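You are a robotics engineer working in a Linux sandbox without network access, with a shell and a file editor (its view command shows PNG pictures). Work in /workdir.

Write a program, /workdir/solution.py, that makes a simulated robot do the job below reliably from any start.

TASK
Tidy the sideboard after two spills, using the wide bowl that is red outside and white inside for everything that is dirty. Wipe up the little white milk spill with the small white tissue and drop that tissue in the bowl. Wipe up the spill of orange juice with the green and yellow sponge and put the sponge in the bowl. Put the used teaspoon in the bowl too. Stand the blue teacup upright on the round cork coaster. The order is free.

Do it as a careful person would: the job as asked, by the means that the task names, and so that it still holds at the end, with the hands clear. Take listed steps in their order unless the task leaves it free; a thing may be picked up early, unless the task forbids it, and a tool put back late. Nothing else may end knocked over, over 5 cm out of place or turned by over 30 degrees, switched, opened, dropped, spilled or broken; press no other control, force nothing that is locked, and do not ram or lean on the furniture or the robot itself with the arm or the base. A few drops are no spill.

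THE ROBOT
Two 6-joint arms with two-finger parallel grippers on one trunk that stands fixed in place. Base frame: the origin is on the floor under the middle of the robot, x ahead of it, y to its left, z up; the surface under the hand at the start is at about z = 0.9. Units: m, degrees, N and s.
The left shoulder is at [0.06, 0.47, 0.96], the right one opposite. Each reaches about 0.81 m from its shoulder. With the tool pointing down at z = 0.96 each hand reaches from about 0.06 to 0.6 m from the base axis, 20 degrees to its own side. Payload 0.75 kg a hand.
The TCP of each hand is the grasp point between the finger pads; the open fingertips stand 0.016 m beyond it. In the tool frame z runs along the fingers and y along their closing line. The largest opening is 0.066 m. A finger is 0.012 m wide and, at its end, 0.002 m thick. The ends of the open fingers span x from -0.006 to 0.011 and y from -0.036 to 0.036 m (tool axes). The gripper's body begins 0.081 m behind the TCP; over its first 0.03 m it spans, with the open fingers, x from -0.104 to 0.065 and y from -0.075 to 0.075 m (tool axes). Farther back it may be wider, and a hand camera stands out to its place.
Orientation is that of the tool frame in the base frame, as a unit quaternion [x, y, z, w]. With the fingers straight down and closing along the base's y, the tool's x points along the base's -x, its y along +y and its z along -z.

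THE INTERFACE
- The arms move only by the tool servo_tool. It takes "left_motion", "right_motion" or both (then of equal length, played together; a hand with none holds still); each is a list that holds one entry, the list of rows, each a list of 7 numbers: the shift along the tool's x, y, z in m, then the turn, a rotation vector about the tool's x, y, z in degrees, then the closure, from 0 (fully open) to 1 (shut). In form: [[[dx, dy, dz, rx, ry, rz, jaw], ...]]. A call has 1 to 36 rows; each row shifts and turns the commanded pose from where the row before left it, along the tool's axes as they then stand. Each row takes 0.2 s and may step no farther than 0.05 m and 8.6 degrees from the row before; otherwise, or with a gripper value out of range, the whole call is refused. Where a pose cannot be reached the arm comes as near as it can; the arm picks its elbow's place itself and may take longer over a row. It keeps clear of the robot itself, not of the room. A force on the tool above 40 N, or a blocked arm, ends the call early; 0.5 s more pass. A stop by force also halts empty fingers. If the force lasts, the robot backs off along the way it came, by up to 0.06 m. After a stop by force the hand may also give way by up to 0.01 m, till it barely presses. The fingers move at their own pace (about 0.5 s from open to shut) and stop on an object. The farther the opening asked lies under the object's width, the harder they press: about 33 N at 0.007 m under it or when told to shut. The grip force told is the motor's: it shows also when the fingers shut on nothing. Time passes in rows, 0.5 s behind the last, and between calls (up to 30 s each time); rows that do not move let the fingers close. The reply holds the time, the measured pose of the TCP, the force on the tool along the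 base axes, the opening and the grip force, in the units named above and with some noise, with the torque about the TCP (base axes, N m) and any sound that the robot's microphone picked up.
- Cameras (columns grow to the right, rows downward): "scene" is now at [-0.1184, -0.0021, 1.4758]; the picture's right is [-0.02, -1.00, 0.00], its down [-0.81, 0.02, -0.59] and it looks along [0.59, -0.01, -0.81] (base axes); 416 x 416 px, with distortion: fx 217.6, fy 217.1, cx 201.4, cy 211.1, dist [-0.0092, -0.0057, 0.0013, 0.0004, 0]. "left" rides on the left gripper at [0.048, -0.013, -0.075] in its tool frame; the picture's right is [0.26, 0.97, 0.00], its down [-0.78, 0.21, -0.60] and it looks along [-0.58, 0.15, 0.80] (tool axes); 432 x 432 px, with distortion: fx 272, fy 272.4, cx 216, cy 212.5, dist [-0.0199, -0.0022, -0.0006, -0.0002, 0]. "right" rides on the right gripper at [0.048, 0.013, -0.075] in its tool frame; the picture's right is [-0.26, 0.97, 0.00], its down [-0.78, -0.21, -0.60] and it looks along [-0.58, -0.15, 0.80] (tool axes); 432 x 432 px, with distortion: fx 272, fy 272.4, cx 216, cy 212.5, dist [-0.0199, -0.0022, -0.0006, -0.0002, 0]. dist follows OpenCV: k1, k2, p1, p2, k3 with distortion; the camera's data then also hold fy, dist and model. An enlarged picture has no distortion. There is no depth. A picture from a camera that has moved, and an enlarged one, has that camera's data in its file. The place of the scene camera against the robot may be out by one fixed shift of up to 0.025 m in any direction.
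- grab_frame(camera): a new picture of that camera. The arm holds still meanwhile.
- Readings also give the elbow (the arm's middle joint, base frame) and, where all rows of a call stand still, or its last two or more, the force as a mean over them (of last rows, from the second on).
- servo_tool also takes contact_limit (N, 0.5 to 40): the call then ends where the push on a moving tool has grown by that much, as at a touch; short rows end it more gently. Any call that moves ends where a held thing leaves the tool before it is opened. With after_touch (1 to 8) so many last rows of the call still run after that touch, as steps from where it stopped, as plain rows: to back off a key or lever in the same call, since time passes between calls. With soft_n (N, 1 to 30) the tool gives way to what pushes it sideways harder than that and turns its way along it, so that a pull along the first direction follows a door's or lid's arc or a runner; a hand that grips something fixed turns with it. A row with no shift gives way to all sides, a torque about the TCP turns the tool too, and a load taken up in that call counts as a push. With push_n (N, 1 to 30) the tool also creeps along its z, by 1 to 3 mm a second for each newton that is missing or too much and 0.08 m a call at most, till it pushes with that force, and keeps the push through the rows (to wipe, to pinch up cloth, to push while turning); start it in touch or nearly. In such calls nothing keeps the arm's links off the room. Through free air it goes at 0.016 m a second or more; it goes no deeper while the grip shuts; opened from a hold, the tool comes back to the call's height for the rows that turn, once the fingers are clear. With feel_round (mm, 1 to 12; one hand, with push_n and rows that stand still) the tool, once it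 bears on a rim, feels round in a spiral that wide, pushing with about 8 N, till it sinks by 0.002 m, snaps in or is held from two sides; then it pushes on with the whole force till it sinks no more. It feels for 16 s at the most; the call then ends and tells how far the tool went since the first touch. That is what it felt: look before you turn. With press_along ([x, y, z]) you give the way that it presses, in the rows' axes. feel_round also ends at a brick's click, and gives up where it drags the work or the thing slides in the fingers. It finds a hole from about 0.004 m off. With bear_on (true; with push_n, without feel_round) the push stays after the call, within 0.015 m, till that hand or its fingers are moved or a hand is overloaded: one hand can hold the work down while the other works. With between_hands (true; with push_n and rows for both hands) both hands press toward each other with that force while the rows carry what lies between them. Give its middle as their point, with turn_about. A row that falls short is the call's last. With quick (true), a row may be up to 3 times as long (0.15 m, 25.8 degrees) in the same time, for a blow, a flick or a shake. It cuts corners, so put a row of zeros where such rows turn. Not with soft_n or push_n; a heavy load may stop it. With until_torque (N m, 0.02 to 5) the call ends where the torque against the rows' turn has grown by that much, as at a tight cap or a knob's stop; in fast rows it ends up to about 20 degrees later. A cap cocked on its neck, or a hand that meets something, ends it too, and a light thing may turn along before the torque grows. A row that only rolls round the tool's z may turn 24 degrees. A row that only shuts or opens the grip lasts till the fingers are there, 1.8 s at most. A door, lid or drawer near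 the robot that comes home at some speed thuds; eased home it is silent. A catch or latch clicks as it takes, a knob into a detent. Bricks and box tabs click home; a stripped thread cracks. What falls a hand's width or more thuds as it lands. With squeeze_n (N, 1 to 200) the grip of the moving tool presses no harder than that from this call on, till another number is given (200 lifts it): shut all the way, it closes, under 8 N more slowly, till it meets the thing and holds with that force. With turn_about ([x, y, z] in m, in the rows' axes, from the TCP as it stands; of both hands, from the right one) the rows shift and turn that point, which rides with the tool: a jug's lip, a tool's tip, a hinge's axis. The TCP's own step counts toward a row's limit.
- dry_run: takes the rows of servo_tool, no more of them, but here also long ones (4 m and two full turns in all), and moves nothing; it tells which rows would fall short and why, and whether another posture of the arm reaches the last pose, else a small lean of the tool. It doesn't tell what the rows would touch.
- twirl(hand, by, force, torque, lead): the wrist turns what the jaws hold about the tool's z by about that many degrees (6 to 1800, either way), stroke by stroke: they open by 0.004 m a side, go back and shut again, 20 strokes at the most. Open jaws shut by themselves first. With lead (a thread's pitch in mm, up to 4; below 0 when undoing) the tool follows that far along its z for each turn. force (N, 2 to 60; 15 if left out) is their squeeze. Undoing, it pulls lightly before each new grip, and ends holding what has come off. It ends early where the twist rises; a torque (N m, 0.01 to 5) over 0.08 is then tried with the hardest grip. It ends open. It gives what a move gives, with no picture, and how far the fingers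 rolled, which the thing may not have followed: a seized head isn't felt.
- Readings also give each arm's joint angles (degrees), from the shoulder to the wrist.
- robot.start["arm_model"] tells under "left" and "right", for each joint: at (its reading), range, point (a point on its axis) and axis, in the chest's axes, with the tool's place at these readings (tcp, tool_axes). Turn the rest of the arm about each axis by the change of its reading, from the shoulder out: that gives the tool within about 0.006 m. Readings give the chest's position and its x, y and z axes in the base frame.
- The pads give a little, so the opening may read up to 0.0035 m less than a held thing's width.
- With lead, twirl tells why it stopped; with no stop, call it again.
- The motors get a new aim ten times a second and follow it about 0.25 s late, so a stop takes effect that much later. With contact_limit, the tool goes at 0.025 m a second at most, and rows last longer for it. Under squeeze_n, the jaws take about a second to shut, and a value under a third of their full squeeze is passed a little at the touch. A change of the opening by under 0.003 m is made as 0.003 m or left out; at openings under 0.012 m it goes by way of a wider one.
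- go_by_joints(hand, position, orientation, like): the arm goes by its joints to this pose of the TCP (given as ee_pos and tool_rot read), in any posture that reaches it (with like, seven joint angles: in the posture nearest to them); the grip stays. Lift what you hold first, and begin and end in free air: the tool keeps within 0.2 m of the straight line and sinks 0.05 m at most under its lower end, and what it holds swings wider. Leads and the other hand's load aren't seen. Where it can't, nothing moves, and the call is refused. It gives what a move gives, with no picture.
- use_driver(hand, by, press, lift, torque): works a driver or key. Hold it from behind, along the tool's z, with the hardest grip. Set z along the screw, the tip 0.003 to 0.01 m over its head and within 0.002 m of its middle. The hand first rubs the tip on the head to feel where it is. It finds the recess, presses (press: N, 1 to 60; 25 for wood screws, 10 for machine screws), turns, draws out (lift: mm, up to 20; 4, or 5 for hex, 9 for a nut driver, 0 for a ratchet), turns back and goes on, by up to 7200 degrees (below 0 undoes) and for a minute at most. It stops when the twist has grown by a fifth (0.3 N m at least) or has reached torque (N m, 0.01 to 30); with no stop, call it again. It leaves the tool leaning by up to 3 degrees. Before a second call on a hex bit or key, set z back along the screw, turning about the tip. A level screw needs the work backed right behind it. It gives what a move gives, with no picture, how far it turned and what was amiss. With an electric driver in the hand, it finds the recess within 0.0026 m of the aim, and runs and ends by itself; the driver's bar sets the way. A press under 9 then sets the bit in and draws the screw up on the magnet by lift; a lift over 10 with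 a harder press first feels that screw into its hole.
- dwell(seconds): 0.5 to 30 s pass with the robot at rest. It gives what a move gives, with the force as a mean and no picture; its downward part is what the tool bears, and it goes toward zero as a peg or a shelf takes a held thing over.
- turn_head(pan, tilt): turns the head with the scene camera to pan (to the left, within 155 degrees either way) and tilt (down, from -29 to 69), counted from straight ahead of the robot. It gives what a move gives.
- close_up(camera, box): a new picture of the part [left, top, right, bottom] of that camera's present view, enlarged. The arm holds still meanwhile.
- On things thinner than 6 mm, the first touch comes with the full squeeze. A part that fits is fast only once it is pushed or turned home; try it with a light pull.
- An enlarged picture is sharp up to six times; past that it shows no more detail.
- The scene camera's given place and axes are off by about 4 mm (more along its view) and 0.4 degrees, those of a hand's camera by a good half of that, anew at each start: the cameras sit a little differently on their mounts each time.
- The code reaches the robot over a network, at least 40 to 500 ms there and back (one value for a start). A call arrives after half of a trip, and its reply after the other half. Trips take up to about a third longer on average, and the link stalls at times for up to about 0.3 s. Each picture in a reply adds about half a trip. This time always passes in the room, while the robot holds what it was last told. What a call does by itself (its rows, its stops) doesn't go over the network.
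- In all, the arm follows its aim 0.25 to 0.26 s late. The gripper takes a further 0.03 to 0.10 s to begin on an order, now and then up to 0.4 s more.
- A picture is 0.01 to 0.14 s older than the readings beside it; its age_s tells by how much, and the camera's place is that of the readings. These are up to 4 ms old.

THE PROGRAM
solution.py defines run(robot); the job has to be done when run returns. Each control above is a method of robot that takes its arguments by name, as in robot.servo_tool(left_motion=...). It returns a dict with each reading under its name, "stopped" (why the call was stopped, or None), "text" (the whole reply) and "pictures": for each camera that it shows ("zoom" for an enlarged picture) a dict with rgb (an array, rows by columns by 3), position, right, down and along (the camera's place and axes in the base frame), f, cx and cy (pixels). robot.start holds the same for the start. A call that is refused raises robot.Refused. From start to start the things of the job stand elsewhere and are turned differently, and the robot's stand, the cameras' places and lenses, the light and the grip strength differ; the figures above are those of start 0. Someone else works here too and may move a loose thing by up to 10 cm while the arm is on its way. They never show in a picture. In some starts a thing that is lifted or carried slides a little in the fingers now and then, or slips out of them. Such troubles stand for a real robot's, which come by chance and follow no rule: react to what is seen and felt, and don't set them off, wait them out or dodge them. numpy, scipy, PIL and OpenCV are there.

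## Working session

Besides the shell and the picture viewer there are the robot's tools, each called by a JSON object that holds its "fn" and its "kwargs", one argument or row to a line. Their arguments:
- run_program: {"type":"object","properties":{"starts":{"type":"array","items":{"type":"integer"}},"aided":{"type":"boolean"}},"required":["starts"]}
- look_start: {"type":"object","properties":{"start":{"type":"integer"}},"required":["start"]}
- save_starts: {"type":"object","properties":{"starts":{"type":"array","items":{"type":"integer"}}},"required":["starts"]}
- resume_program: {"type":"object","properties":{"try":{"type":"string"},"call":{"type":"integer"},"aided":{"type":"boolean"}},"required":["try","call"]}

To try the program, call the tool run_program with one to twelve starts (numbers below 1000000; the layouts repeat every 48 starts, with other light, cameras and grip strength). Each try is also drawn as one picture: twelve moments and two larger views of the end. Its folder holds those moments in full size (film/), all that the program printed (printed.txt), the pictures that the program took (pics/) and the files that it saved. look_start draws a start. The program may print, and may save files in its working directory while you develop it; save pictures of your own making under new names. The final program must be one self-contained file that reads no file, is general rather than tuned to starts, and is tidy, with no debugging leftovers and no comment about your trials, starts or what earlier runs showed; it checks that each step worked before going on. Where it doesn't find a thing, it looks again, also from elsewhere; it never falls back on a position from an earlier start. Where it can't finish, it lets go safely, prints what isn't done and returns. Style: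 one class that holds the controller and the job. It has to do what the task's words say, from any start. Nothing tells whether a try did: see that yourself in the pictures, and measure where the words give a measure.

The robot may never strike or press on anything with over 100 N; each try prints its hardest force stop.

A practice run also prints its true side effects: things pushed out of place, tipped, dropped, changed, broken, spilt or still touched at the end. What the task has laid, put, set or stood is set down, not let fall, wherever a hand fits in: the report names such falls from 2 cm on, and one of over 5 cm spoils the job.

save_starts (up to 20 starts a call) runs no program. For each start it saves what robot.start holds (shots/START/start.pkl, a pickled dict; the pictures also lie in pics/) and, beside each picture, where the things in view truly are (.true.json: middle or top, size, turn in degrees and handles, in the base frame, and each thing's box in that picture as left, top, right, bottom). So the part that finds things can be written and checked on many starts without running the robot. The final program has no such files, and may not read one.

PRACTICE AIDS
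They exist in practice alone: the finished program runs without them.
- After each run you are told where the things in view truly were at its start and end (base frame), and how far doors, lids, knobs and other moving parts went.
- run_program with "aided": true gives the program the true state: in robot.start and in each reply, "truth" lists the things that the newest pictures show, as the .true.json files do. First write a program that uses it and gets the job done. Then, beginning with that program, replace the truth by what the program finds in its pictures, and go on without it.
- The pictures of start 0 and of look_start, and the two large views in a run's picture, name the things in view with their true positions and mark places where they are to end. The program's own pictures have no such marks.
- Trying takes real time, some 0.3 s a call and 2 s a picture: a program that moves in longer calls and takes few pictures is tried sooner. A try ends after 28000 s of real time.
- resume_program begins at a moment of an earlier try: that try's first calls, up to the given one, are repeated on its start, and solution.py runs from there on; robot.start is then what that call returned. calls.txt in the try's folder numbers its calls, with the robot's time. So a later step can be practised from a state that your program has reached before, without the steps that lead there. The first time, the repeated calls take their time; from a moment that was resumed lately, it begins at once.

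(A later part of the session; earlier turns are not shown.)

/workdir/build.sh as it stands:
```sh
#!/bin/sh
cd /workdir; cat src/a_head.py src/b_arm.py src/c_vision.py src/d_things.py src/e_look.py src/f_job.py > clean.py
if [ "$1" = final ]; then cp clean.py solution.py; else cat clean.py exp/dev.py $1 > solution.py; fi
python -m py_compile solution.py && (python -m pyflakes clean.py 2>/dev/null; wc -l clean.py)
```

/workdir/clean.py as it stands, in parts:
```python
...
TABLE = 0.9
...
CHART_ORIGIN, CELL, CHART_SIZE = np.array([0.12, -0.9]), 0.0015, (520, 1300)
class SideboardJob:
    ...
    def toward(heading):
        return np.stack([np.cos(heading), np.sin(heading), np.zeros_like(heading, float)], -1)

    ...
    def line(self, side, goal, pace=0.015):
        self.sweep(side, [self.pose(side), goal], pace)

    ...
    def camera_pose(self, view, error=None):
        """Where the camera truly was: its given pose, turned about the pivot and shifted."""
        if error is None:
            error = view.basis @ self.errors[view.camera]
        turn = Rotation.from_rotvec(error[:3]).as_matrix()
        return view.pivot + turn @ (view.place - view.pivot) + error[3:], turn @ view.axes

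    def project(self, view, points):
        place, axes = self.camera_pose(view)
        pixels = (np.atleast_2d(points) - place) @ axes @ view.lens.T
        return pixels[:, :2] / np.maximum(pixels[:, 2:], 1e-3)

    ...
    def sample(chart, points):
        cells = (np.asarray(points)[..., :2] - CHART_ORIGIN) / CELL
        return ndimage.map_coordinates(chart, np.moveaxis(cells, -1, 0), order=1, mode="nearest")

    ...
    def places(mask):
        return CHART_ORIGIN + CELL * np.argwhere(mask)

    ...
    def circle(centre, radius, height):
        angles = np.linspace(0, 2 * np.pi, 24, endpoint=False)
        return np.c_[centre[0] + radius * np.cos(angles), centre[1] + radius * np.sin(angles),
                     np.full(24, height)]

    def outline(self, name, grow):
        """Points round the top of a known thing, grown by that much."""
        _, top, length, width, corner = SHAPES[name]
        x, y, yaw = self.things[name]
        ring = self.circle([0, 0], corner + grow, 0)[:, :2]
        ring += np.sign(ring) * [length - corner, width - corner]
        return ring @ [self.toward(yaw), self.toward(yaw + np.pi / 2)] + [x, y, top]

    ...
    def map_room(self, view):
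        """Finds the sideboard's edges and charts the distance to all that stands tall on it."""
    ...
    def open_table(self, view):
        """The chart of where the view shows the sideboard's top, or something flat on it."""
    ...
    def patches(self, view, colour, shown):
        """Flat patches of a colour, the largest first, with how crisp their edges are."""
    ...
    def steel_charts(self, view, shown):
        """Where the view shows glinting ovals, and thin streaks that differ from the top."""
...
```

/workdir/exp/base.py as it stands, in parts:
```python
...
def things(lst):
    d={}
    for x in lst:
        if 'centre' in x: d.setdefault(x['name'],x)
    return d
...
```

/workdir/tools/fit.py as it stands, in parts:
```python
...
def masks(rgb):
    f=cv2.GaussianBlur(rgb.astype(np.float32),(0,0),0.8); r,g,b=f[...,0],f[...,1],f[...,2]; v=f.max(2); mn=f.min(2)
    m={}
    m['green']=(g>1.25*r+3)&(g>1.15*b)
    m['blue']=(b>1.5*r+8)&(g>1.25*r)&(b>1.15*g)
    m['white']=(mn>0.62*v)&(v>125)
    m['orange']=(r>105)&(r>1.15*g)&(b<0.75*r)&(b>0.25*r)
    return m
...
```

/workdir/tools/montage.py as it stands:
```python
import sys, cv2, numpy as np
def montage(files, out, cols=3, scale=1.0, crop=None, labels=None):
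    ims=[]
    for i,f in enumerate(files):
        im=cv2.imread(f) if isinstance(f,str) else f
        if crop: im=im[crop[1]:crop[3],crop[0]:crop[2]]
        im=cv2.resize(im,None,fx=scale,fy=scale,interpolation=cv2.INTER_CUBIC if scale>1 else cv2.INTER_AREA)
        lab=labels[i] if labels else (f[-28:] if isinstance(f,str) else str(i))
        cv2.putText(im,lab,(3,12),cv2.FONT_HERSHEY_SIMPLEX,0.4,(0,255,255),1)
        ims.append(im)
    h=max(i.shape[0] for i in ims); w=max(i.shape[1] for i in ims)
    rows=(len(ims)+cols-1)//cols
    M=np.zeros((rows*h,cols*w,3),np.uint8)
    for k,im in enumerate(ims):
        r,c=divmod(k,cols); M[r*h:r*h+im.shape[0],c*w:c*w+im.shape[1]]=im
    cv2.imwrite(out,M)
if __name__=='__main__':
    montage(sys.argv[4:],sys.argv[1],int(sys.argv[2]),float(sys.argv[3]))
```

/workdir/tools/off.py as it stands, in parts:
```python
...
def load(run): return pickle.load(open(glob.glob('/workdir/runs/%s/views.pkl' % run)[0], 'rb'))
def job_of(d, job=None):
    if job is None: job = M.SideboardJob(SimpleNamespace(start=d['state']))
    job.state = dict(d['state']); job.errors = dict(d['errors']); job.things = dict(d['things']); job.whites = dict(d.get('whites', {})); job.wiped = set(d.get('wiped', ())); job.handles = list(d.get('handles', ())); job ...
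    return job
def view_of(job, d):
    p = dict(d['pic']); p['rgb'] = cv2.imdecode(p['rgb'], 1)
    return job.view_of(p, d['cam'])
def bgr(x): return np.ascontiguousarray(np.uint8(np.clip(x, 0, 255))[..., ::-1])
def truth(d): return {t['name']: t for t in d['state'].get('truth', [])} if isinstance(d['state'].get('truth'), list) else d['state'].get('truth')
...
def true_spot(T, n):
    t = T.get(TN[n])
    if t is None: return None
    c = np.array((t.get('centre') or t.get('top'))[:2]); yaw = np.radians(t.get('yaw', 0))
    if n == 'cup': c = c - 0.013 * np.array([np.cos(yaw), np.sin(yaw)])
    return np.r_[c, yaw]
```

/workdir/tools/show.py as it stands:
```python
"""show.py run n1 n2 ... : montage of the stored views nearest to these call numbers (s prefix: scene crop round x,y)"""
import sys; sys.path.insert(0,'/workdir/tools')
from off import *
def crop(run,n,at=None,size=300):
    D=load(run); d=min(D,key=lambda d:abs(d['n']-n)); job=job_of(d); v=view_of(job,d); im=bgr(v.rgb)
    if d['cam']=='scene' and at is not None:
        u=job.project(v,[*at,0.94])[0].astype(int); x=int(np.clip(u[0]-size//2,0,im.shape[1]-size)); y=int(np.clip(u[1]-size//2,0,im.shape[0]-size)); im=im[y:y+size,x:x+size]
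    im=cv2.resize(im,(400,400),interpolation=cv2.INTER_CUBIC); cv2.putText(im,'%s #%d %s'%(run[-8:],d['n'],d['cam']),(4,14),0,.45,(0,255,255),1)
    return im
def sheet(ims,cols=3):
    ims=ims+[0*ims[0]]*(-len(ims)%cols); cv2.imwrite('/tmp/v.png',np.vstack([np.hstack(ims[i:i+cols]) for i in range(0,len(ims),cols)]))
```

View /tmp/v.png

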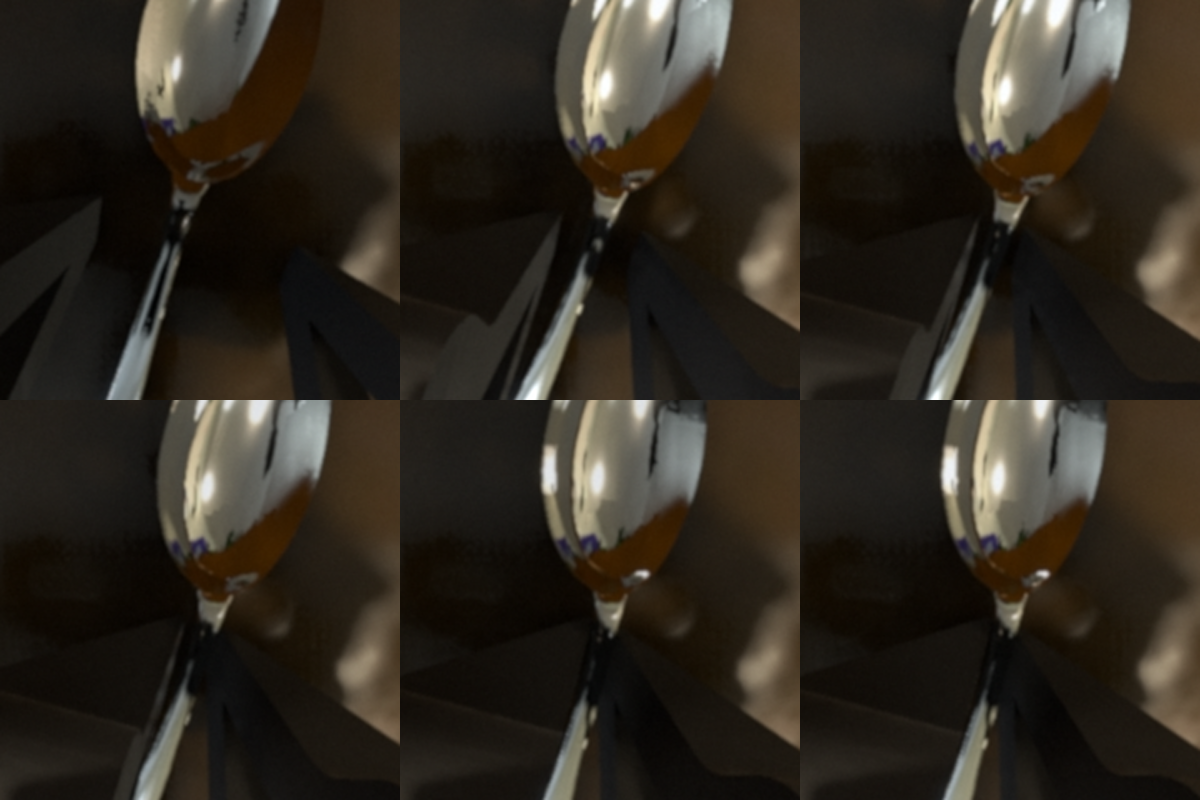

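```bash
cd /workdir && ./build.sh && cat > exp/spset.py <<'E'
"""collect views for the spoon finder"""
import sys,os; sys.path.insert(0,'/workdir/tools')
from off import *
S=[]
for path in sorted(glob.glob('/workdir/runs/0*/views.pkl')):
    r=path.split('/')[-2]
    if int(r[:3])<16 or r[:3] in ('017','018','021','022','024'): continue
    D=load(r); job=None; wide=None; first=None; npos=nneg=nh=0; spot=None; gone=False
    for d in D:
        if d['cam']=='scene' and 'dist' in d['pic']: wide=d; continue
        T=truth(d)
        if not T or wide is None: continue
        t=T.get('teaspoon')
        if t is not None:
            gone=t['centre'][2]>0.92; spot=None if gone else true_spot(T,'spoon')
        if any(d.get('load',{}).values()): continue
        if d['cam']=='scene':
            st=d['state']; away=st['left_ee_pos'][1]>0.6 and st['right_ee_pos'][1]<-0.6
            if not away or d['pic']['rgb'] is None: continue
            if gone:
                nneg+=1
                if nneg>2: continue
            else:
                npos+=1
                if npos>3: continue
        else:
            nh+=1
            if gone and nh%4: continue
        S.append((r,d,wide,spot))
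pickle.dump(S,open('/workdir/exp/spset.pkl','wb'))
import collections; print(collections.Counter((d['cam'],s is not None) for r,d,w,s in S))
E
python exp/spset.py; python - <<'E'
import sys; sys.path.insert(0,'/workdir/tools')
from show import *
ims=[]
for r,n in [('023_start73',76),('023_start73',128),('023_start54',76),('023_start61',76),('023_start76',76),('023_start49',103)]:
    D=load(r); d=[d for d in D if d['n']==n][0]; job=job_of(d); v=view_of(job,d); s=true_spot(truth(d),'spoon')
    u,w=np.meshgrid(np.arange(-.09,.09,.0002),np.arange(-.025,.025,.0002)); P=np.r_[s[:2],.91]+u[...,None]*job.toward(s[2])+w[...,None]*job.toward(s[2]+np.pi/2)
    im=bgr(cv2.remap(v.rgb,job.project(v,P.reshape(-1,3)).reshape(*u.shape,2).astype(np.float32),None,cv2.INTER_LINEAR)*1.5)
    for k in range(0,900,50): cv2.line(im,(k,0),(k,8 if k!=450 else 30),(0,255,255))
    ims.append(im[40:-40] if 0 else im)
cv2.imwrite('/tmp/v.png',cv2.resize(np.vstack([np.hstack(ims[i:i+2]) for i in (0,2,4)]),None,fx=.7,fy=.7,interpolation=cv2.INTER_AREA))
E
```

```text
1385 clean.py
Counter({('left', True): 68, ('scene', True): 54, ('right', True): 40, ('scene', False): 20, ('left', False): 19, ('right', False): 17})
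```

View /tmp/v.png

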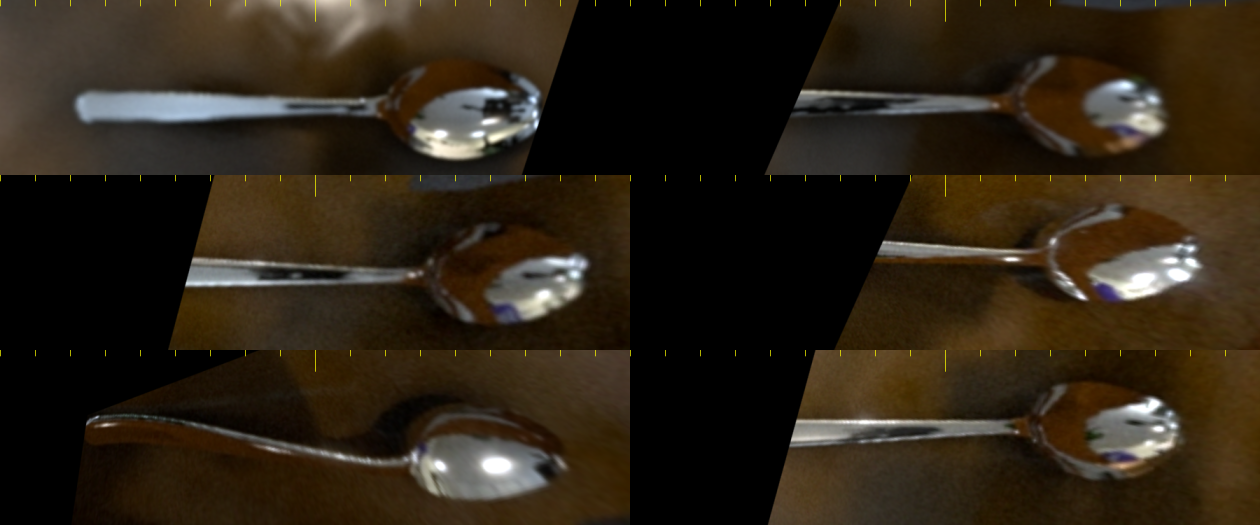

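```bash
cd /workdir && cat > exp/sp2.py <<'E'
import sys,os,time; sys.path.insert(0,'/workdir/tools')
from off import *
from itertools import product
from scipy import ndimage
DEG=M.DEG; TABLE=M.TABLE
def model(zs=(0.902,0.902,0.910,0.913,0.912,0.908)):
    u=np.linspace(-0.066,0.018,15); w=np.interp(u,[-0.07,-0.02,0.02],[0.0046,0.0037,0.002])
    a=np.linspace(-150,150,21)*DEG
    P=np.r_[np.c_[u,w],np.c_[u,-w],np.c_[0.0475+0.0225*np.cos(a),0.0143*np.sin(a)]]
    Tn=np.r_[np.tile([1.,0],(30,1)),np.c_[-0.0225*np.sin(a),0.0143*np.cos(a)]]; Tn/=np.linalg.norm(Tn,axis=1,keepdims=True)
    z=np.interp(P[:,0],[-0.07,-0.05,0,0.02,0.03,0.07],zs)
    return P[:,0]+1j*P[:,1],Tn[:,0]+1j*Tn[:,1],z
def field(v,sigma=0.8,tau=0.03):
    g=cv2.GaussianBlur(np.log(v.rgb+15),(0,0),sigma)
    c=(cv2.Sobel(g,-1,1,0)+1j*cv2.Sobel(g,-1,0,1))/8
    f=(c*c).sum(2)/((np.abs(c)**2).sum(2)+tau**2)
    ok=ndimage.binary_erosion(v.rgb.max(2)>0,iterations=3)&~v.hidden
    return np.dstack([f.real*ok,f.imag*ok,ok]).astype(np.float32)
def score(job,v,F,spots,mod,parts=False):
    P,Tn,z=mod; rot=np.exp(1j*spots[:,2:]); p=spots[:,:1]+1j*spots[:,1:2]+rot*P; q=p+0.001*rot*Tn
    zz=np.broadcast_to(z,p.shape)
    a,b=(job.project(v,np.stack([x.real,x.imag,zz],-1).reshape(-1,3)).reshape(*p.shape,2) for x in(p,q))
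    t=(b-a)@[1,1j]; t=(t/(np.abs(t)+1e-9))**2
    s=np.concatenate([cv2.remap(F,a[i:i+30000].astype(np.float32),None,cv2.INTER_LINEAR) for i in range(0,len(a),30000)])
    e=-(s[...,0]*t.real+s[...,1]*t.imag)
    h=e[:,:30].sum(1)/np.maximum(s[:,:30,2].sum(1),20); o=e[:,30:].sum(1)/np.maximum(s[:,30:,2].sum(1),15)
    return (h,o,s[...,2].mean(1)) if parts else np.sqrt(np.maximum(h,0)*np.maximum(o,0))
def refine(job,v,F,spot,mod,reach=0.012,turn=9*DEG):
    for step,n in ((1/6,6),(1/18,3)):
        k=np.arange(-n,n+1)*step
        spots=spot+np.stack(np.meshgrid(k*reach,k*reach,k*turn),-1).reshape(-1,3)
        s=score(job,v,F,spots,mod); spot=spots[s.argmax()]
    return spot,s.max()
def setup(r,d,w):
    job=job_of(d); wv=view_of(job_of(dict(w,errors=d['errors'])),w); job.map_room(wv); v=view_of(job,d)
    return job,v
if __name__=='__main__':
    S=pickle.load(open('/workdir/exp/spset.pkl','rb')); V=[]
    for r,d,w,s in S:
        if s is None or d['n']<64: continue
        job=job_of(d); v=view_of(job,d); F=field(v); sp,sc=refine(job,v,F,s,model())
        if score(job,v,F,sp[None],model(),True)[2][0]>0.8: V.append((job,v,F,sp,sc,s))
    print(len(V),np.round([x[4] for x in V],2))
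    zs=np.array((0.902,0.902,0.910,0.913,0.912,0.908))
    def tot(zs): return np.mean([refine(j,v,F,sp,model(zs),0.005,3*DEG)[1] for j,v,F,sp,_,_ in V])
    best=tot(zs)
    for it in range(2):
        for i in (0,1,2,4,5):
            for dz in (-0.002,0.002,-0.001,0.001):
                z2=zs.copy(); z2[i]+=dz; t=tot(z2)
                if t>best: best,zs=t,z2
        print(zs,best,flush=True)
E
python exp/sp2.py
```

```text
19 [0.72 0.79 0.78 0.73 0.78 0.81 0.83 0.73 0.76 0.7  0.8  0.72 0.84 0.88 0.85 0.66 0.65 0.57 0.58]
[0.903 0.901 0.911 0.913 0.909 0.909] 0.7642591367583463
[0.901 0.901 0.91  0.913 0.91  0.909] 0.7656645119589471
```

```bash
cd /workdir && cat > exp/sp3.py <<'E'
from sp2 import *
ZS=(0.901,0.901,0.91,0.913,0.91,0.909); MOD=model(ZS)
def cands(job,view,shown,N=12):
    self=job; CELL=M.CELL
    ovals, streaks = self.steel_charts(view, shown)
    peaks = (ovals == cv2.dilate(ovals, np.ones((15, 15)))) & (ovals > 0.05)
    heads = self.places(peaks)[np.argsort(-ovals[peaks])][:N]; n=len(heads)
    heads = (heads[:, None] + np.array(list(product(np.arange(-3, 4) * 0.003, repeat=2)))).reshape(-1, 2)
    angles = np.arange(0, 2 * np.pi, 2 * DEG)
    along = self.toward(angles)[:, :2]
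    eye = self.camera_pose(view)[0]
    slant = ((heads - eye[:2]) / (eye[2] - TABLE))[:, None, None] * np.linspace(0.004, -0.006, 20)[:, None]
    line = heads[:, None, None] + along[:, None] * np.linspace(0.03, 0.11, 20)[:, None] + slant
    aside = (along[:, ::-1] * [-0.012, 0.012])[:, None]
    flanks = np.maximum(self.sample(streaks, line + aside), self.sample(streaks, line - aside))
    ridge = np.minimum(self.sample(streaks, line) - flanks, 0.5).mean(2)
    scores = np.sqrt(np.maximum(ridge, 0) * np.maximum(self.sample(ovals, heads), 0)[:, None]).reshape(n,49*180)
    out=[]
    for k in range(n):
        h,a=divmod(scores[k].argmax(),180); out.append((np.r_[heads[49*k+h]+0.048*along[a],angles[a]-np.pi],scores[k].max()))
    return out
if __name__=='__main__':
  S=pickle.load(open('/workdir/exp/spset.pkl','rb')); part=int(sys.argv[1]); R=[]
  for i,(r,d,w,s) in enumerate(S):
    if i%2!=part: continue
    job,v=setup(r,d,w); shown=job.open_table(v); F=field(v); t=time.process_time()
    for p in [p for p in job.patches(v,'white',shown) if p.crisp>.55 and p.area>6e-4 and p.radius>.012]+job.patches(v,'orange',shown)[:1]: shown&=p.distance>0.004
    C=[(c,o,*refine(job,v,F,c,MOD)) for c,o in cands(job,v,shown)]
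    tr=refine(job,v,F,s,MOD,0.024 if d['n']<25 else 0.012) if s is not None else (None,0)
    vis=score(job,v,F,s[None],MOD,True)[2][0] if s is not None else 0
    R.append((i,r,d['n'],d['cam'],s,C,tr,vis))
  pickle.dump(R,open('/tmp/sp3_%d.pkl'%part,'wb'))
E
cd exp; (python sp3.py 0 & python sp3.py 1; wait); cat > /tmp/a.py <<'E'
import pickle,numpy as np
R=sorted(pickle.load(open('/tmp/sp3_0.pkl','rb'))+pickle.load(open('/tmp/sp3_1.pkl','rb')),key=lambda x:x[0])
ok=lambda sp,s: s is not None and np.linalg.norm(sp[:2]-s[:2])<0.03 and abs((sp[2]-s[2]+np.pi)%(2*np.pi)-np.pi)<0.2
for cam in ('scene','hand'):
    T=[];Fa=[]
    for i,r,n,c,s,C,tr,vis in R:
        if (c=='scene')!=(cam=='scene'): continue
        t=max([(x[3],x[1]) for x in C if ok(x[2],s)],default=(0,0)); f=max([(x[3],x[1]) for x in C if not ok(x[2],s)],default=(0,0))
        if vis>0.85: T.append((round(t[0],2),round(t[1],2),round(tr[1],2),r[4:],n))
        Fa.append((round(f[0],2),round(f[1],2),r[4:],n))
    print(cam,len(T),'true low',sorted(T)[:12]); print('false high',sorted(Fa)[::-1][:10])
E
python /tmp/a.py | sed 's/np.float[0-9]*(\([^)]*\))/\1/g'
```

```text
scene 54 true low [(0.54, 0.27, 0.53, 'start84', 8), (0.57, 0.29, 0.53, 'start84', 14), (0.57, 0.37, 0.56, 'start58', 8), (0.59, 0.3, 0.58, 'start84', 67), (0.63, 0.41, 0.65, 'start76', 8), (0.65, 0.38, 0.63, 'start76', 14), (0.66, 0.4, 0.65, 'start9', 8), (0.67, 0.4, 0.65, 'start57', 8), (0.68, 0.42, 0.68, 'start58', 13), (0.7, 0.45, 0.7, 'start76', 67), (0.71, 0.42, 0.7, 'start57', 13), (0.72, 0.5, 0.72, 'start50', 67)]
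false high [(0.65, 0.27, 'start70', 67), (0.65, 0.21, 'start49', 8), (0.65, 0.12, 'start50', 67), (0.64, 0.29, 'start58', 8), (0.63, 0.26, 'start70', 14), (0.63, 0.24, 'start61', 67), (0.62, 0.27, 'start58', 13), (0.62, 0.13, 'start50', 14), (0.61, 0.27, 'start70', 8), (0.61, 0.24, 'start49', 14)]
hand 34 true low [(0, 0, 0.03, 'start50', 51), (0, 0, 0.05, 'start54', 63), (0, 0, 0.06, 'start54', 63), (0, 0, 0.43, 'start54', 45), (0, 0, 0.46, 'start54', 20), (0, 0, 0.55, 'start73', 51), (0, 0, 0.6, 'start73', 45), (0, 0, 0.61, 'start49', 51), (0, 0, 0.63, 'start76', 63), (0.43, 0.27, 0.43, 'start84', 32), (0.46, 0.14, 0.56, 'start54', 20), (0.56, 0.43, 0.56, 'start76', 32)]
false high [(0.73, 0.21, 'start53', 32), (0.73, 0.12, 'start61', 45), (0.72, 0.07, 'start73', 308), (0.7, 0.3, 'start70', 32), (0.69, 0.38, 'start54', 20), (0.69, 0.11, 'start54', 51), (0.69, 0.07, 'start49', 352), (0.68, 0.32, 'start70', 51), (0.68, 0.07, 'start49', 32), (0.66, 0.2, 'start70', 26)]
```

```bash
cd /workdir/exp && cat > /tmp/a2.py <<'E'
import sys; sys.path.insert(0,'/workdir/exp')
from sp3 import *
from show import sheet
R=sorted(pickle.load(open('/tmp/sp3_0.pkl','rb'))+pickle.load(open('/tmp/sp3_1.pkl','rb')),key=lambda x:x[0]); S=pickle.load(open('/workdir/exp/spset.pkl','rb'))
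ok=lambda sp,s: s is not None and np.linalg.norm(sp[:2]-s[:2])<0.03 and abs((sp[2]-s[2]+np.pi)%(2*np.pi)-np.pi)<0.2
ims=[]
for cam in ('scene','hand'):
    L=sorted([(x[3],i,x[2]) for i,r,n,c,s,C,tr,vis in R for x in C if not ok(x[2],s) and (c=='scene')==(cam=='scene')],key=lambda x:-x[0]); seen=set()
    for sc,i,sp in L:
        if S[i][0] in seen: continue
        seen.add(S[i][0]); job,v=setup(*S[i][:3]); P,Tn,z=MOD; p=sp[0]+1j*sp[1]+np.exp(1j*sp[2])*P; uv=job.project(v,np.c_[p.real,p.imag,z]); c=uv.mean(0)
        k=2.0; im=bgr(cv2.warpAffine(v.rgb*1.4,np.float32([[k,0,150-k*c[0]],[0,k,150-k*c[1]]]),(300,300)))
        for q in (uv-c)*k+150: cv2.circle(im,tuple(q.astype(int)),1,(0,255,255),-1)
        cv2.putText(im,'%s %d %.2f'%(S[i][0][4:],S[i][1]['n'],sc),(3,12),0,.4,(0,255,0)); ims.append(im)
        if len(seen)==4: break
sheet(ims,4)
E
python /tmp/a2.py
```

```text
(no output)
```

View /tmp/v.png

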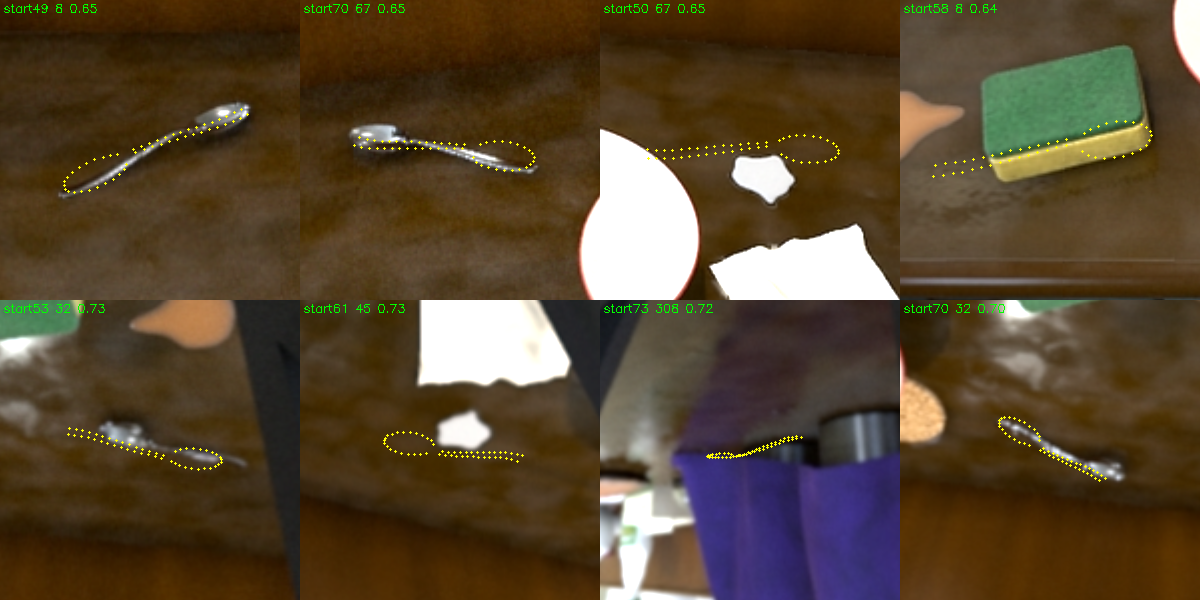

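```bash
cd /workdir/exp && cat > sp4.py <<'E'
from sp3 import *
def score2(job,v,F,shown,spots,parts=False):
    P,Tn,z=MOD; rot=np.exp(1j*spots[:,2:]); p=spots[:,:1]+1j*spots[:,1:2]+rot*P
    out=np.where(np.arange(51)<15,1j,-1j)*Tn
    zz=np.broadcast_to(z,p.shape)
    pr=lambda x: job.project(v,np.stack([x.real,x.imag,zz],-1).reshape(-1,3)).reshape(*p.shape,2)
    a=pr(p); t=(pr(p+0.001*rot*Tn)-a)@[1,1j]; t=(t/(np.abs(t)+1e-9))**2
    def ev(a):
        s=cv2.remap(F,a.astype(np.float32),None,cv2.INTER_LINEAR); return -(s[...,0]*t.real+s[...,1]*t.imag),s[...,2]
    e,w=ev(a); w=w*job.sample(shown,np.stack([p.real,p.imag],-1))
    e=(e-np.maximum(ev(pr(p+0.007*rot*out))[0],0))*w
    h=e[:,:30].sum(1)/np.maximum(w[:,:30].sum(1),20); o=e[:,30:].sum(1)/np.maximum(w[:,30:].sum(1),15)
    return (h,o,w.mean(1)) if parts else np.sqrt(np.maximum(h,0)*np.maximum(o,0))
def refine2(job,v,F,shown,spot,reach=0.012,turn=9*DEG):
    for step,n in ((1/6,6),(1/18,3)):
        k=np.arange(-n,n+1)*step
        spots=spot+np.stack(np.meshgrid(k*reach,k*reach,k*turn),-1).reshape(-1,3)
        s=score2(job,v,F,shown,spots); spot=spots[s.argmax()]
    return spot,s.max()
if __name__=='__main__':
  S=pickle.load(open('/workdir/exp/spset.pkl','rb')); part=int(sys.argv[1]); R=[]
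  for i,r,n,c,s,C,tr,vis in pickle.load(open('/tmp/sp3_%d.pkl'%part,'rb')):
    job,v=setup(*S[i][:3]); shown=job.open_table(v); F=field(v)
    for p in [p for p in job.patches(v,'white',shown) if p.crisp>.55 and p.area>6e-4 and p.radius>.012]+job.patches(v,'orange',shown)[:1]: shown&=p.distance>0.004
    C=[(c_,o,*refine2(job,v,F,shown,c_)) for c_,o,_,_ in C]
    tr=refine2(job,v,F,shown,s,0.024 if n<25 else 0.012) if s is not None else (None,0)
    vis=score2(job,v,F,shown,s[None],True)[2][0] if s is not None else 0
    R.append((i,r,n,c,s,C,tr,vis))
  pickle.dump(R,open('/tmp/sp4_%d.pkl'%part,'wb'))
E
(python sp4.py 0 & python sp4.py 1; wait); cat > /tmp/a.py <<'E'
import pickle,numpy as np
R=sorted(pickle.load(open('/tmp/sp4_0.pkl','rb'))+pickle.load(open('/tmp/sp4_1.pkl','rb')),key=lambda x:x[0])
ok=lambda sp,s: s is not None and np.linalg.norm(sp[:2]-s[:2])<0.035 and abs((sp[2]-s[2]+np.pi)%(2*np.pi)-np.pi)<0.2
g=lambda x:(np.sqrt(x[3]*x[1]),x[3],x[1])
for cam in ('scene','hand'):
    T=[];Fa=[];Ne=[];Mg=[]
    for i,r,n,c,s,C,tr,vis in R:
        if (c=='scene')!=(cam=='scene'): continue
        t=max([g(x) for x in C if ok(x[2],s)],default=(0,0,0)); f=max([g(x) for x in C if not ok(x[2],s)],default=(0,0,0))
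        if vis>0.8: T.append((*np.round(t,2),round(tr[1],2),r[9:],n)); Mg.append((round(t[0]-f[0],2),r[9:],n))
        (Fa if s is not None else Ne).append((*np.round(f,2),r[9:],n))
    print(cam,len(T),'true low',sorted(T)[:10]); print('false high',sorted(Fa)[::-1][:6]); print('none high',sorted(Ne)[::-1][:6]); print('margin',sorted(Mg)[:8])
print('hover',[(r[9:],n,round(vis,1),round(tr[1],2)) for i,r,n,c,s,C,tr,vis in R if c!='scene' and n>68 and s is not None and vis>0.2])
E
python /tmp/a.py | sed 's/np.float[0-9]*(\([^)]*\))/\1/g'
```

```text
scene 54 true low [(np.int64(0), np.int64(0), np.int64(0), 0.31, '76', 14), (0.29, 0.32, 0.27, 0.32, '84', 8), (0.3, 0.25, 0.37, 0.22, '58', 8), (0.32, 0.35, 0.3, 0.36, '84', 67), (0.32, 0.36, 0.29, 0.32, '84', 14), (0.33, 0.23, 0.47, 0.22, '63', 8), (0.36, 0.31, 0.41, 0.27, '76', 8), (0.39, 0.34, 0.44, 0.27, '53', 14), (0.39, 0.34, 0.45, 0.34, '76', 67), (0.39, 0.36, 0.42, 0.4, '58', 13)]
false high [(0.38, 0.47, 0.31, '9', 13), (0.37, 0.39, 0.35, '54', 8), (0.37, 0.38, 0.36, '54', 8), (0.36, 0.4, 0.31, '57', 8), (0.36, 0.37, 0.35, '54', 14), (0.35, 0.44, 0.27, '58', 13)]
none high [(0.24, 0.43, 0.13, '54', 109), (0.24, 0.39, 0.15, '54', 126), (0.22, 0.3, 0.16, '53', 102), (0.21, 0.31, 0.15, '73', 159), (0.2, 0.38, 0.11, '49', 138), (0.2, 0.36, 0.11, '50', 104)]
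margin [(-0.33, '76', 14), (-0.04, '58', 8), (0.03, '57', 8), (0.03, '76', 8), (0.04, '58', 13), (0.04, '63', 8), (0.04, '84', 8), (0.05, '9', 8)]
hand 31 true low [(np.int64(0), np.int64(0), np.int64(0), 0.04, '73', 51), (np.int64(0), np.int64(0), np.int64(0), 0.1, '73', 45), (0.15, 0.17, 0.14, 0.42, '54', 20), (0.23, 0.2, 0.27, 0.23, '84', 32), (0.31, 0.25, 0.38, 0.19, '76', 51), (0.32, 0.23, 0.43, 0.26, '76', 32), (0.32, 0.3, 0.34, 0.23, '61', 51), (0.32, 0.44, 0.24, 0.42, '50', 20), (0.33, 0.27, 0.41, 0.19, '84', 51), (0.34, 0.42, 0.28, 0.41, '84', 73)]
false high [(0.44, 0.52, 0.38, '54', 20), (0.41, 0.34, 0.49, '84', 82), (0.36, 0.42, 0.3, '70', 32), (0.35, 0.34, 0.36, '84', 73), (0.34, 0.39, 0.3, '73', 32), (0.31, 0.31, 0.32, '70', 51)]
none high [(0.3, 0.29, 0.3, '54', 191), (0.2, 0.33, 0.12, '54', 118), (0.19, 0.29, 0.12, '54', 375), (0.19, 0.25, 0.14, '54', 525), (0.18, 0.33, 0.09, '54', 358), (0.18, 0.32, 0.1, '53', 234)]
margin [(-0.29, '54', 20), (-0.26, '73', 45), (-0.15, '73', 51), (-0.01, '84', 73), (0.02, '84', 32), (0.03, '70', 32), (0.05, '84', 51), (0.06, '73', 32)]
hover [('50', 73, 1.0, 0.64), ('53', 73, 0.5, 0.38), ('54', 73, 0.7, 0.61), ('54', 97, 0.7, 0.59), ('70', 73, 0.4, 0.14), ('70', 83, 0.4, 0.13), ('70', 110, 0.5, 0.19), ('70', 120, 0.5, 0.18), ('49', 73, 0.8, 0.6), ('49', 76, 0.8, 0.72), ('49', 100, 0.9, 0.52), ('49', 103, 0.7, 0.58), ('54', 73, 0.7, 0.61), ('54', 76, 0.6, 0.65), ('61', 73, 0.3, 0.05), ('61', 76, 0.6, 0.43), ('73', 73, 1.0, 0.68), ('73', 76, 0.9, 0.73), ('73', 100, 1.0, 0.67), ('73', 103, 0.9, 0.68), ('73', 125, 0.6, 0.48), ('73', 128, 0.6, 0.66), ('76', 76, 0.9, 0.53), ('84', 70, 0.6, 0.33), ('84', 73, 0.9, 0.41), ('84', 79, 0.5, 0.12), ('84', 82, 0.5, 0.21)]
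```

```bash
cd /workdir/exp && sed -i 's/^g=lambda.*/g=lambda x:(x[1],x[3])/; s/default=(0,0,0)/default=(0.,0.)/g; /hover/d' /tmp/a.py && python /tmp/a.py | sed 's/np.float[0-9]*(\([^)]*\))/\1/g'
```

```text
scene 54 true low [(0.0, 0.0, 0.31, '76', 14), (0.27, 0.32, 0.32, '84', 8), (0.29, 0.36, 0.32, '84', 14), (0.3, 0.35, 0.36, '84', 67), (0.37, 0.25, 0.22, '58', 8), (0.4, 0.38, 0.36, '57', 8), (0.4, 0.4, 0.37, '9', 8), (0.41, 0.31, 0.27, '76', 8), (0.41, 0.47, 0.43, '9', 13), (0.42, 0.36, 0.4, '58', 13)]
false high [(0.38, 0.28, '76', 14), (0.36, 0.38, '54', 8), (0.35, 0.39, '54', 8), (0.35, 0.37, '54', 14), (0.34, 0.35, '54', 14), (0.31, 0.47, '9', 13)]
none high [(0.24, 0.17, '49', 138), (0.24, 0.0, '73', 227), (0.23, 0.0, '54', 175), (0.22, 0.0, '54', 185), (0.21, 0.19, '70', 151), (0.21, 0.0, '50', 104)]
margin [(-0.38, '76', 14), (0.06, '84', 8), (0.06, '84', 14), (0.08, '57', 8), (0.08, '58', 8), (0.08, '84', 67), (0.09, '9', 8), (0.1, '54', 8)]
hand 31 true low [(0.0, 0.0, 0.04, '73', 51), (0.0, 0.0, 0.1, '73', 45), (0.14, 0.17, 0.42, '54', 20), (0.24, 0.44, 0.42, '50', 20), (0.27, 0.2, 0.23, '84', 32), (0.28, 0.42, 0.41, '84', 73), (0.33, 0.55, 0.53, '76', 76), (0.34, 0.3, 0.23, '61', 51), (0.34, 0.68, 0.68, '73', 103), (0.35, 0.39, 0.21, '54', 20)]
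false high [(0.49, 0.34, '84', 82), (0.38, 0.52, '54', 20), (0.36, 0.34, '84', 73), (0.33, 0.0, '73', 51), (0.32, 0.31, '70', 51), (0.3, 0.42, '70', 32)]
none high [(0.3, 0.29, '54', 191), (0.28, 0.11, '50', 228), (0.27, 0.0, '73', 308), (0.23, 0.11, '54', 358), (0.23, 0.09, '54', 405), (0.22, 0.08, '54', 312)]
margin [(-0.33, '73', 51), (-0.24, '54', 20), (-0.24, '73', 45), (-0.08, '84', 73), (0.04, '50', 20), (0.08, '49', 73), (0.09, '84', 32), (0.12, '70', 51)]
```

```bash
cd /workdir && python - <<'E'
import sys; sys.path.insert(0,'/workdir/tools')
from show import *
ims=[]
for r,n in [('023_start73',308),('023_start84',259),('023_start49',286),('023_start49',338),('023_start61',294),('023_start84',125)]:
    D=load(r); d=[d for d in D if d['n']==n][0]; job=job_of(d); v=view_of(job,d); im=bgr(v.rgb)
    name='cup' if n!=125 else 'tissue'
    im[v.masks['pale' if name=='cup' else 'white']&(np.indices(v.hidden.shape).sum(0)%6==0)]=(255,0,255)
    pts=job.outline('cup',-0.008) if name=='cup' else job.circle(job.things[name],.025,.9)
    for q in job.project(v,pts): cv2.circle(im,tuple(q.astype(int)),2,(0,255,255),-1)
    print(r,n,job.things[name],true_spot(truth(d),name))
    ims.append(cv2.resize(im,(400,400)))
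sheet(ims)
E
```

```text
023_start73 308 [ 0.282 -0.07  -0.344] [ 0.279 -0.077  1.431]
023_start84 259 [ 0.396 -0.404  7.15 ] [ 0.396 -0.405 -1.431]
023_start49 286 [ 0.392 -0.233  0.086] [ 0.351 -0.268 -0.506]
023_start49 338 [ 0.355 -0.084 -3.925] [ 0.352 -0.083 -0.157]
023_start61 294 [ 0.304 -0.165  1.69 ] [ 0.306 -0.161 -1.449]
023_start84 125 [ 0.415 -0.286  0.   ] [ 0.409 -0.283  0.   ]
```

View /tmp/v.png

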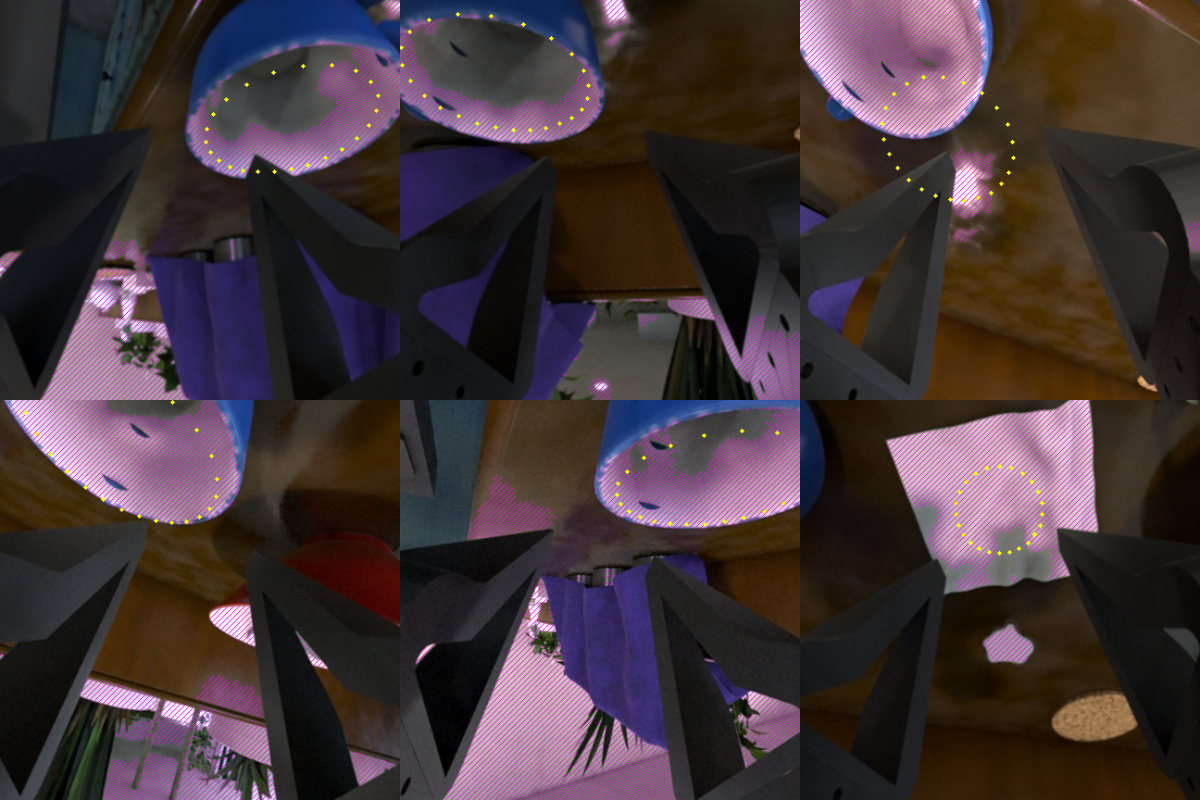

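```bash
cd /workdir && for s in 73 84 76 61 49; do echo == $s;  grep -A7 'touch.*g0.06' runs/023_start$s/log.txt | grep -E 'descend|0.006 ->|take' | sed 's/((.*))//' | cut -c8-150; grep -E ' 0.008 ->' runs/023_start$s/log.txt | cut -c8-150; done
```

```text
== 73
#252 descend left [0.391 0.374 0.921 h223 r0 l0] ->  @[0.391 0.374 0.919 h-137 r0 l-0] g0.0661 F[-1.  0.  6.]
#253 line left [0.368 0.353 0.921 h223 r0 l0] 0.006 ->  @[0.373 0.359 0.916 h-136 r-0 l-1] g0.0657 F[15.  1.  4.]
#258 take left sponge 200  ->  @[0.360 0.351 0.965 h-139 r-2 l1] g0.0106 F[ 2. -0. -9.]
#154 line left [0.372 0.213 0.986 h-120 r-0 l-8] 0.008 ->  @[0.372 0.216 0.974 h-120 r-1 l-8] g0.0224 F[-4.  5. -8.]
#221 line right [0.344 0.153 1.000 h-101 r19 l-53] 0.008 ->  @[0.345 0.155 0.977 h-100 r18 l-51] g0.0505 F[10. 24.  1.]
#294 line left [0.349 0.200 0.994 h0 r-0 l-15] 0.008 ->  @[0.347 0.202 0.987 h0 r0 l-15] g0.0661 F[-12.   8.  -4.]
== 84
#203 descend left [0.342 0.082 0.922 h310 r0 l10] ->  @[0.343 0.079 0.919 h-51 r-0 l12] g0.0660 F[ 6. -6.  5.]
#204 line left [0.361 0.058 0.922 h310 r0 l10] 0.006 ->  @[0.360 0.056 0.921 h-51 r-0 l12] g0.0660 F[-14.  16.  -2.]
#208 take left sponge 200  ->  @[0.364 0.058 0.956 h-50 r1 l8] g0.0110 F[-5.  7. -9.]
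#111 line left [0.362 -0.105 0.992 h75 r-30 l-30] 0.008 ->  @[0.363 -0.105 0.961 h74 r-28 l-28] g0.0222 F[ 14. -25.   1.]
#177 line right [0.371 -0.110 1.026 h40 r1 l5] 0.008 ->  @[0.372 -0.109 1.017 h40 r1 l4] g0.0504 F[-6. -7. -8.]
#245 line left [0.362 -0.103 1.002 h75 r-30 l-36] 0.008 ->  @[0.362 -0.107 0.980 h75 r-29 l-34] g0.0656 F[ 13. -25.   3.]
== 76
#203 descend left [0.299 0.193 0.921 h315 r0 l0] ->  @[0.299 0.193 0.919 h-45 r-0 l0] g0.0661 F[-2.  0.  4.]
#204 line left [0.320 0.171 0.921 h315 r0 l0] 0.006 ->  @[0.317 0.174 0.917 h-45 r0 l-0] g0.0661 F[-11.  11.  -3.]
#208 take left sponge 200  ->  @[0.323 0.171 0.964 h-46 r0 l-3] g0.0113 F[ -1.  -0. -11.]
#106 line left [0.340 -0.003 0.997 h0 r-14 l11] 0.008 ->  @[0.340 0.000 0.978 h1 r-11 l10] g0.0218 F[-0.  3. -9.]
#173 line right [0.365 -0.027 1.019 h60 r-2 l20] 0.008 ->  @[0.364 -0.027 1.001 h60 r-1 l17] g0.0502 F[ -2.  -2. -10.]
#249 line left [0.379 -0.014 1.003 h150 r15 l-30] 0.008 ->  @[0.380 -0.017 0.979 h150 r14 l-29] g0.0657 F[ 14. -19.   2.]
== 61
#200 descend left [0.346 0.169 0.922 h228 r0 l10] ->  @[0.345 0.170 0.921 h-132 r0 l10] g0.0661 F[-8.  7. -1.]
#201 line left [0.325 0.146 0.922 h228 r0 l10] 0.006 ->  @[0.324 0.148 0.921 h-132 r-0 l10] g0.0661 F[-9. 10. -2.]
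#205 take left sponge 200  ->  @[0.326 0.143 0.966 h-132 r-1 l10] g0.0110 F[ 1.  1. -9.]
#103 line left [0.354 0.016 0.986 h-60 r0 l12] 0.008 ->  @[0.354 0.017 0.966 h-60 r0 l11] g0.0220 F[-4.  6. -6.]
#169 line right [0.359 -0.026 1.021 h60 r-1 l19] 0.008 ->  @[0.359 -0.026 1.005 h60 r-2 l17] g0.0497 F[ 3.  3. -6.]
#241 line left [0.345 -0.014 0.995 h75 r-15 l-20] 0.008 ->  @[0.345 -0.016 0.973 h75 r-14 l-18] g0.0657 F[ 10. -16.   1.]
== 49
#228 descend left [0.386 0.302 0.921 h242 r0 l0] ->  @[0.386 0.302 0.919 h-118 r0 l-0] g0.0657 F[-2.  1.  4.]
#229 line left [0.371 0.275 0.921 h242 r0 l0] 0.006 ->  @[0.371 0.277 0.918 h-118 r-0 l0] g0.0657 F[-6.  4. -0.]
#234 take left sponge 200  ->  @[0.371 0.275 0.963 h-118 r-2 l-0] g0.0094 F[ 1.  0. -9.]
#132 line left [0.441 0.083 0.985 h165 r-0 l-18] 0.008 ->  @[0.440 0.084 0.959 h165 r-1 l-16] g0.0221 F[ 4. -3. -7.]
#199 line right [0.402 0.058 1.010 h-100 r21 l-41] 0.008 ->  @[0.404 0.061 0.986 h-100 r20 l-39] g0.0495 F[15. 20.  1.]
#272 line left [0.412 0.071 0.996 h105 r-0 l-15] 0.008 ->  @[0.410 0.070 0.975 h104 r1 l-13] g0.0660 F[-4.  0. -7.]
```

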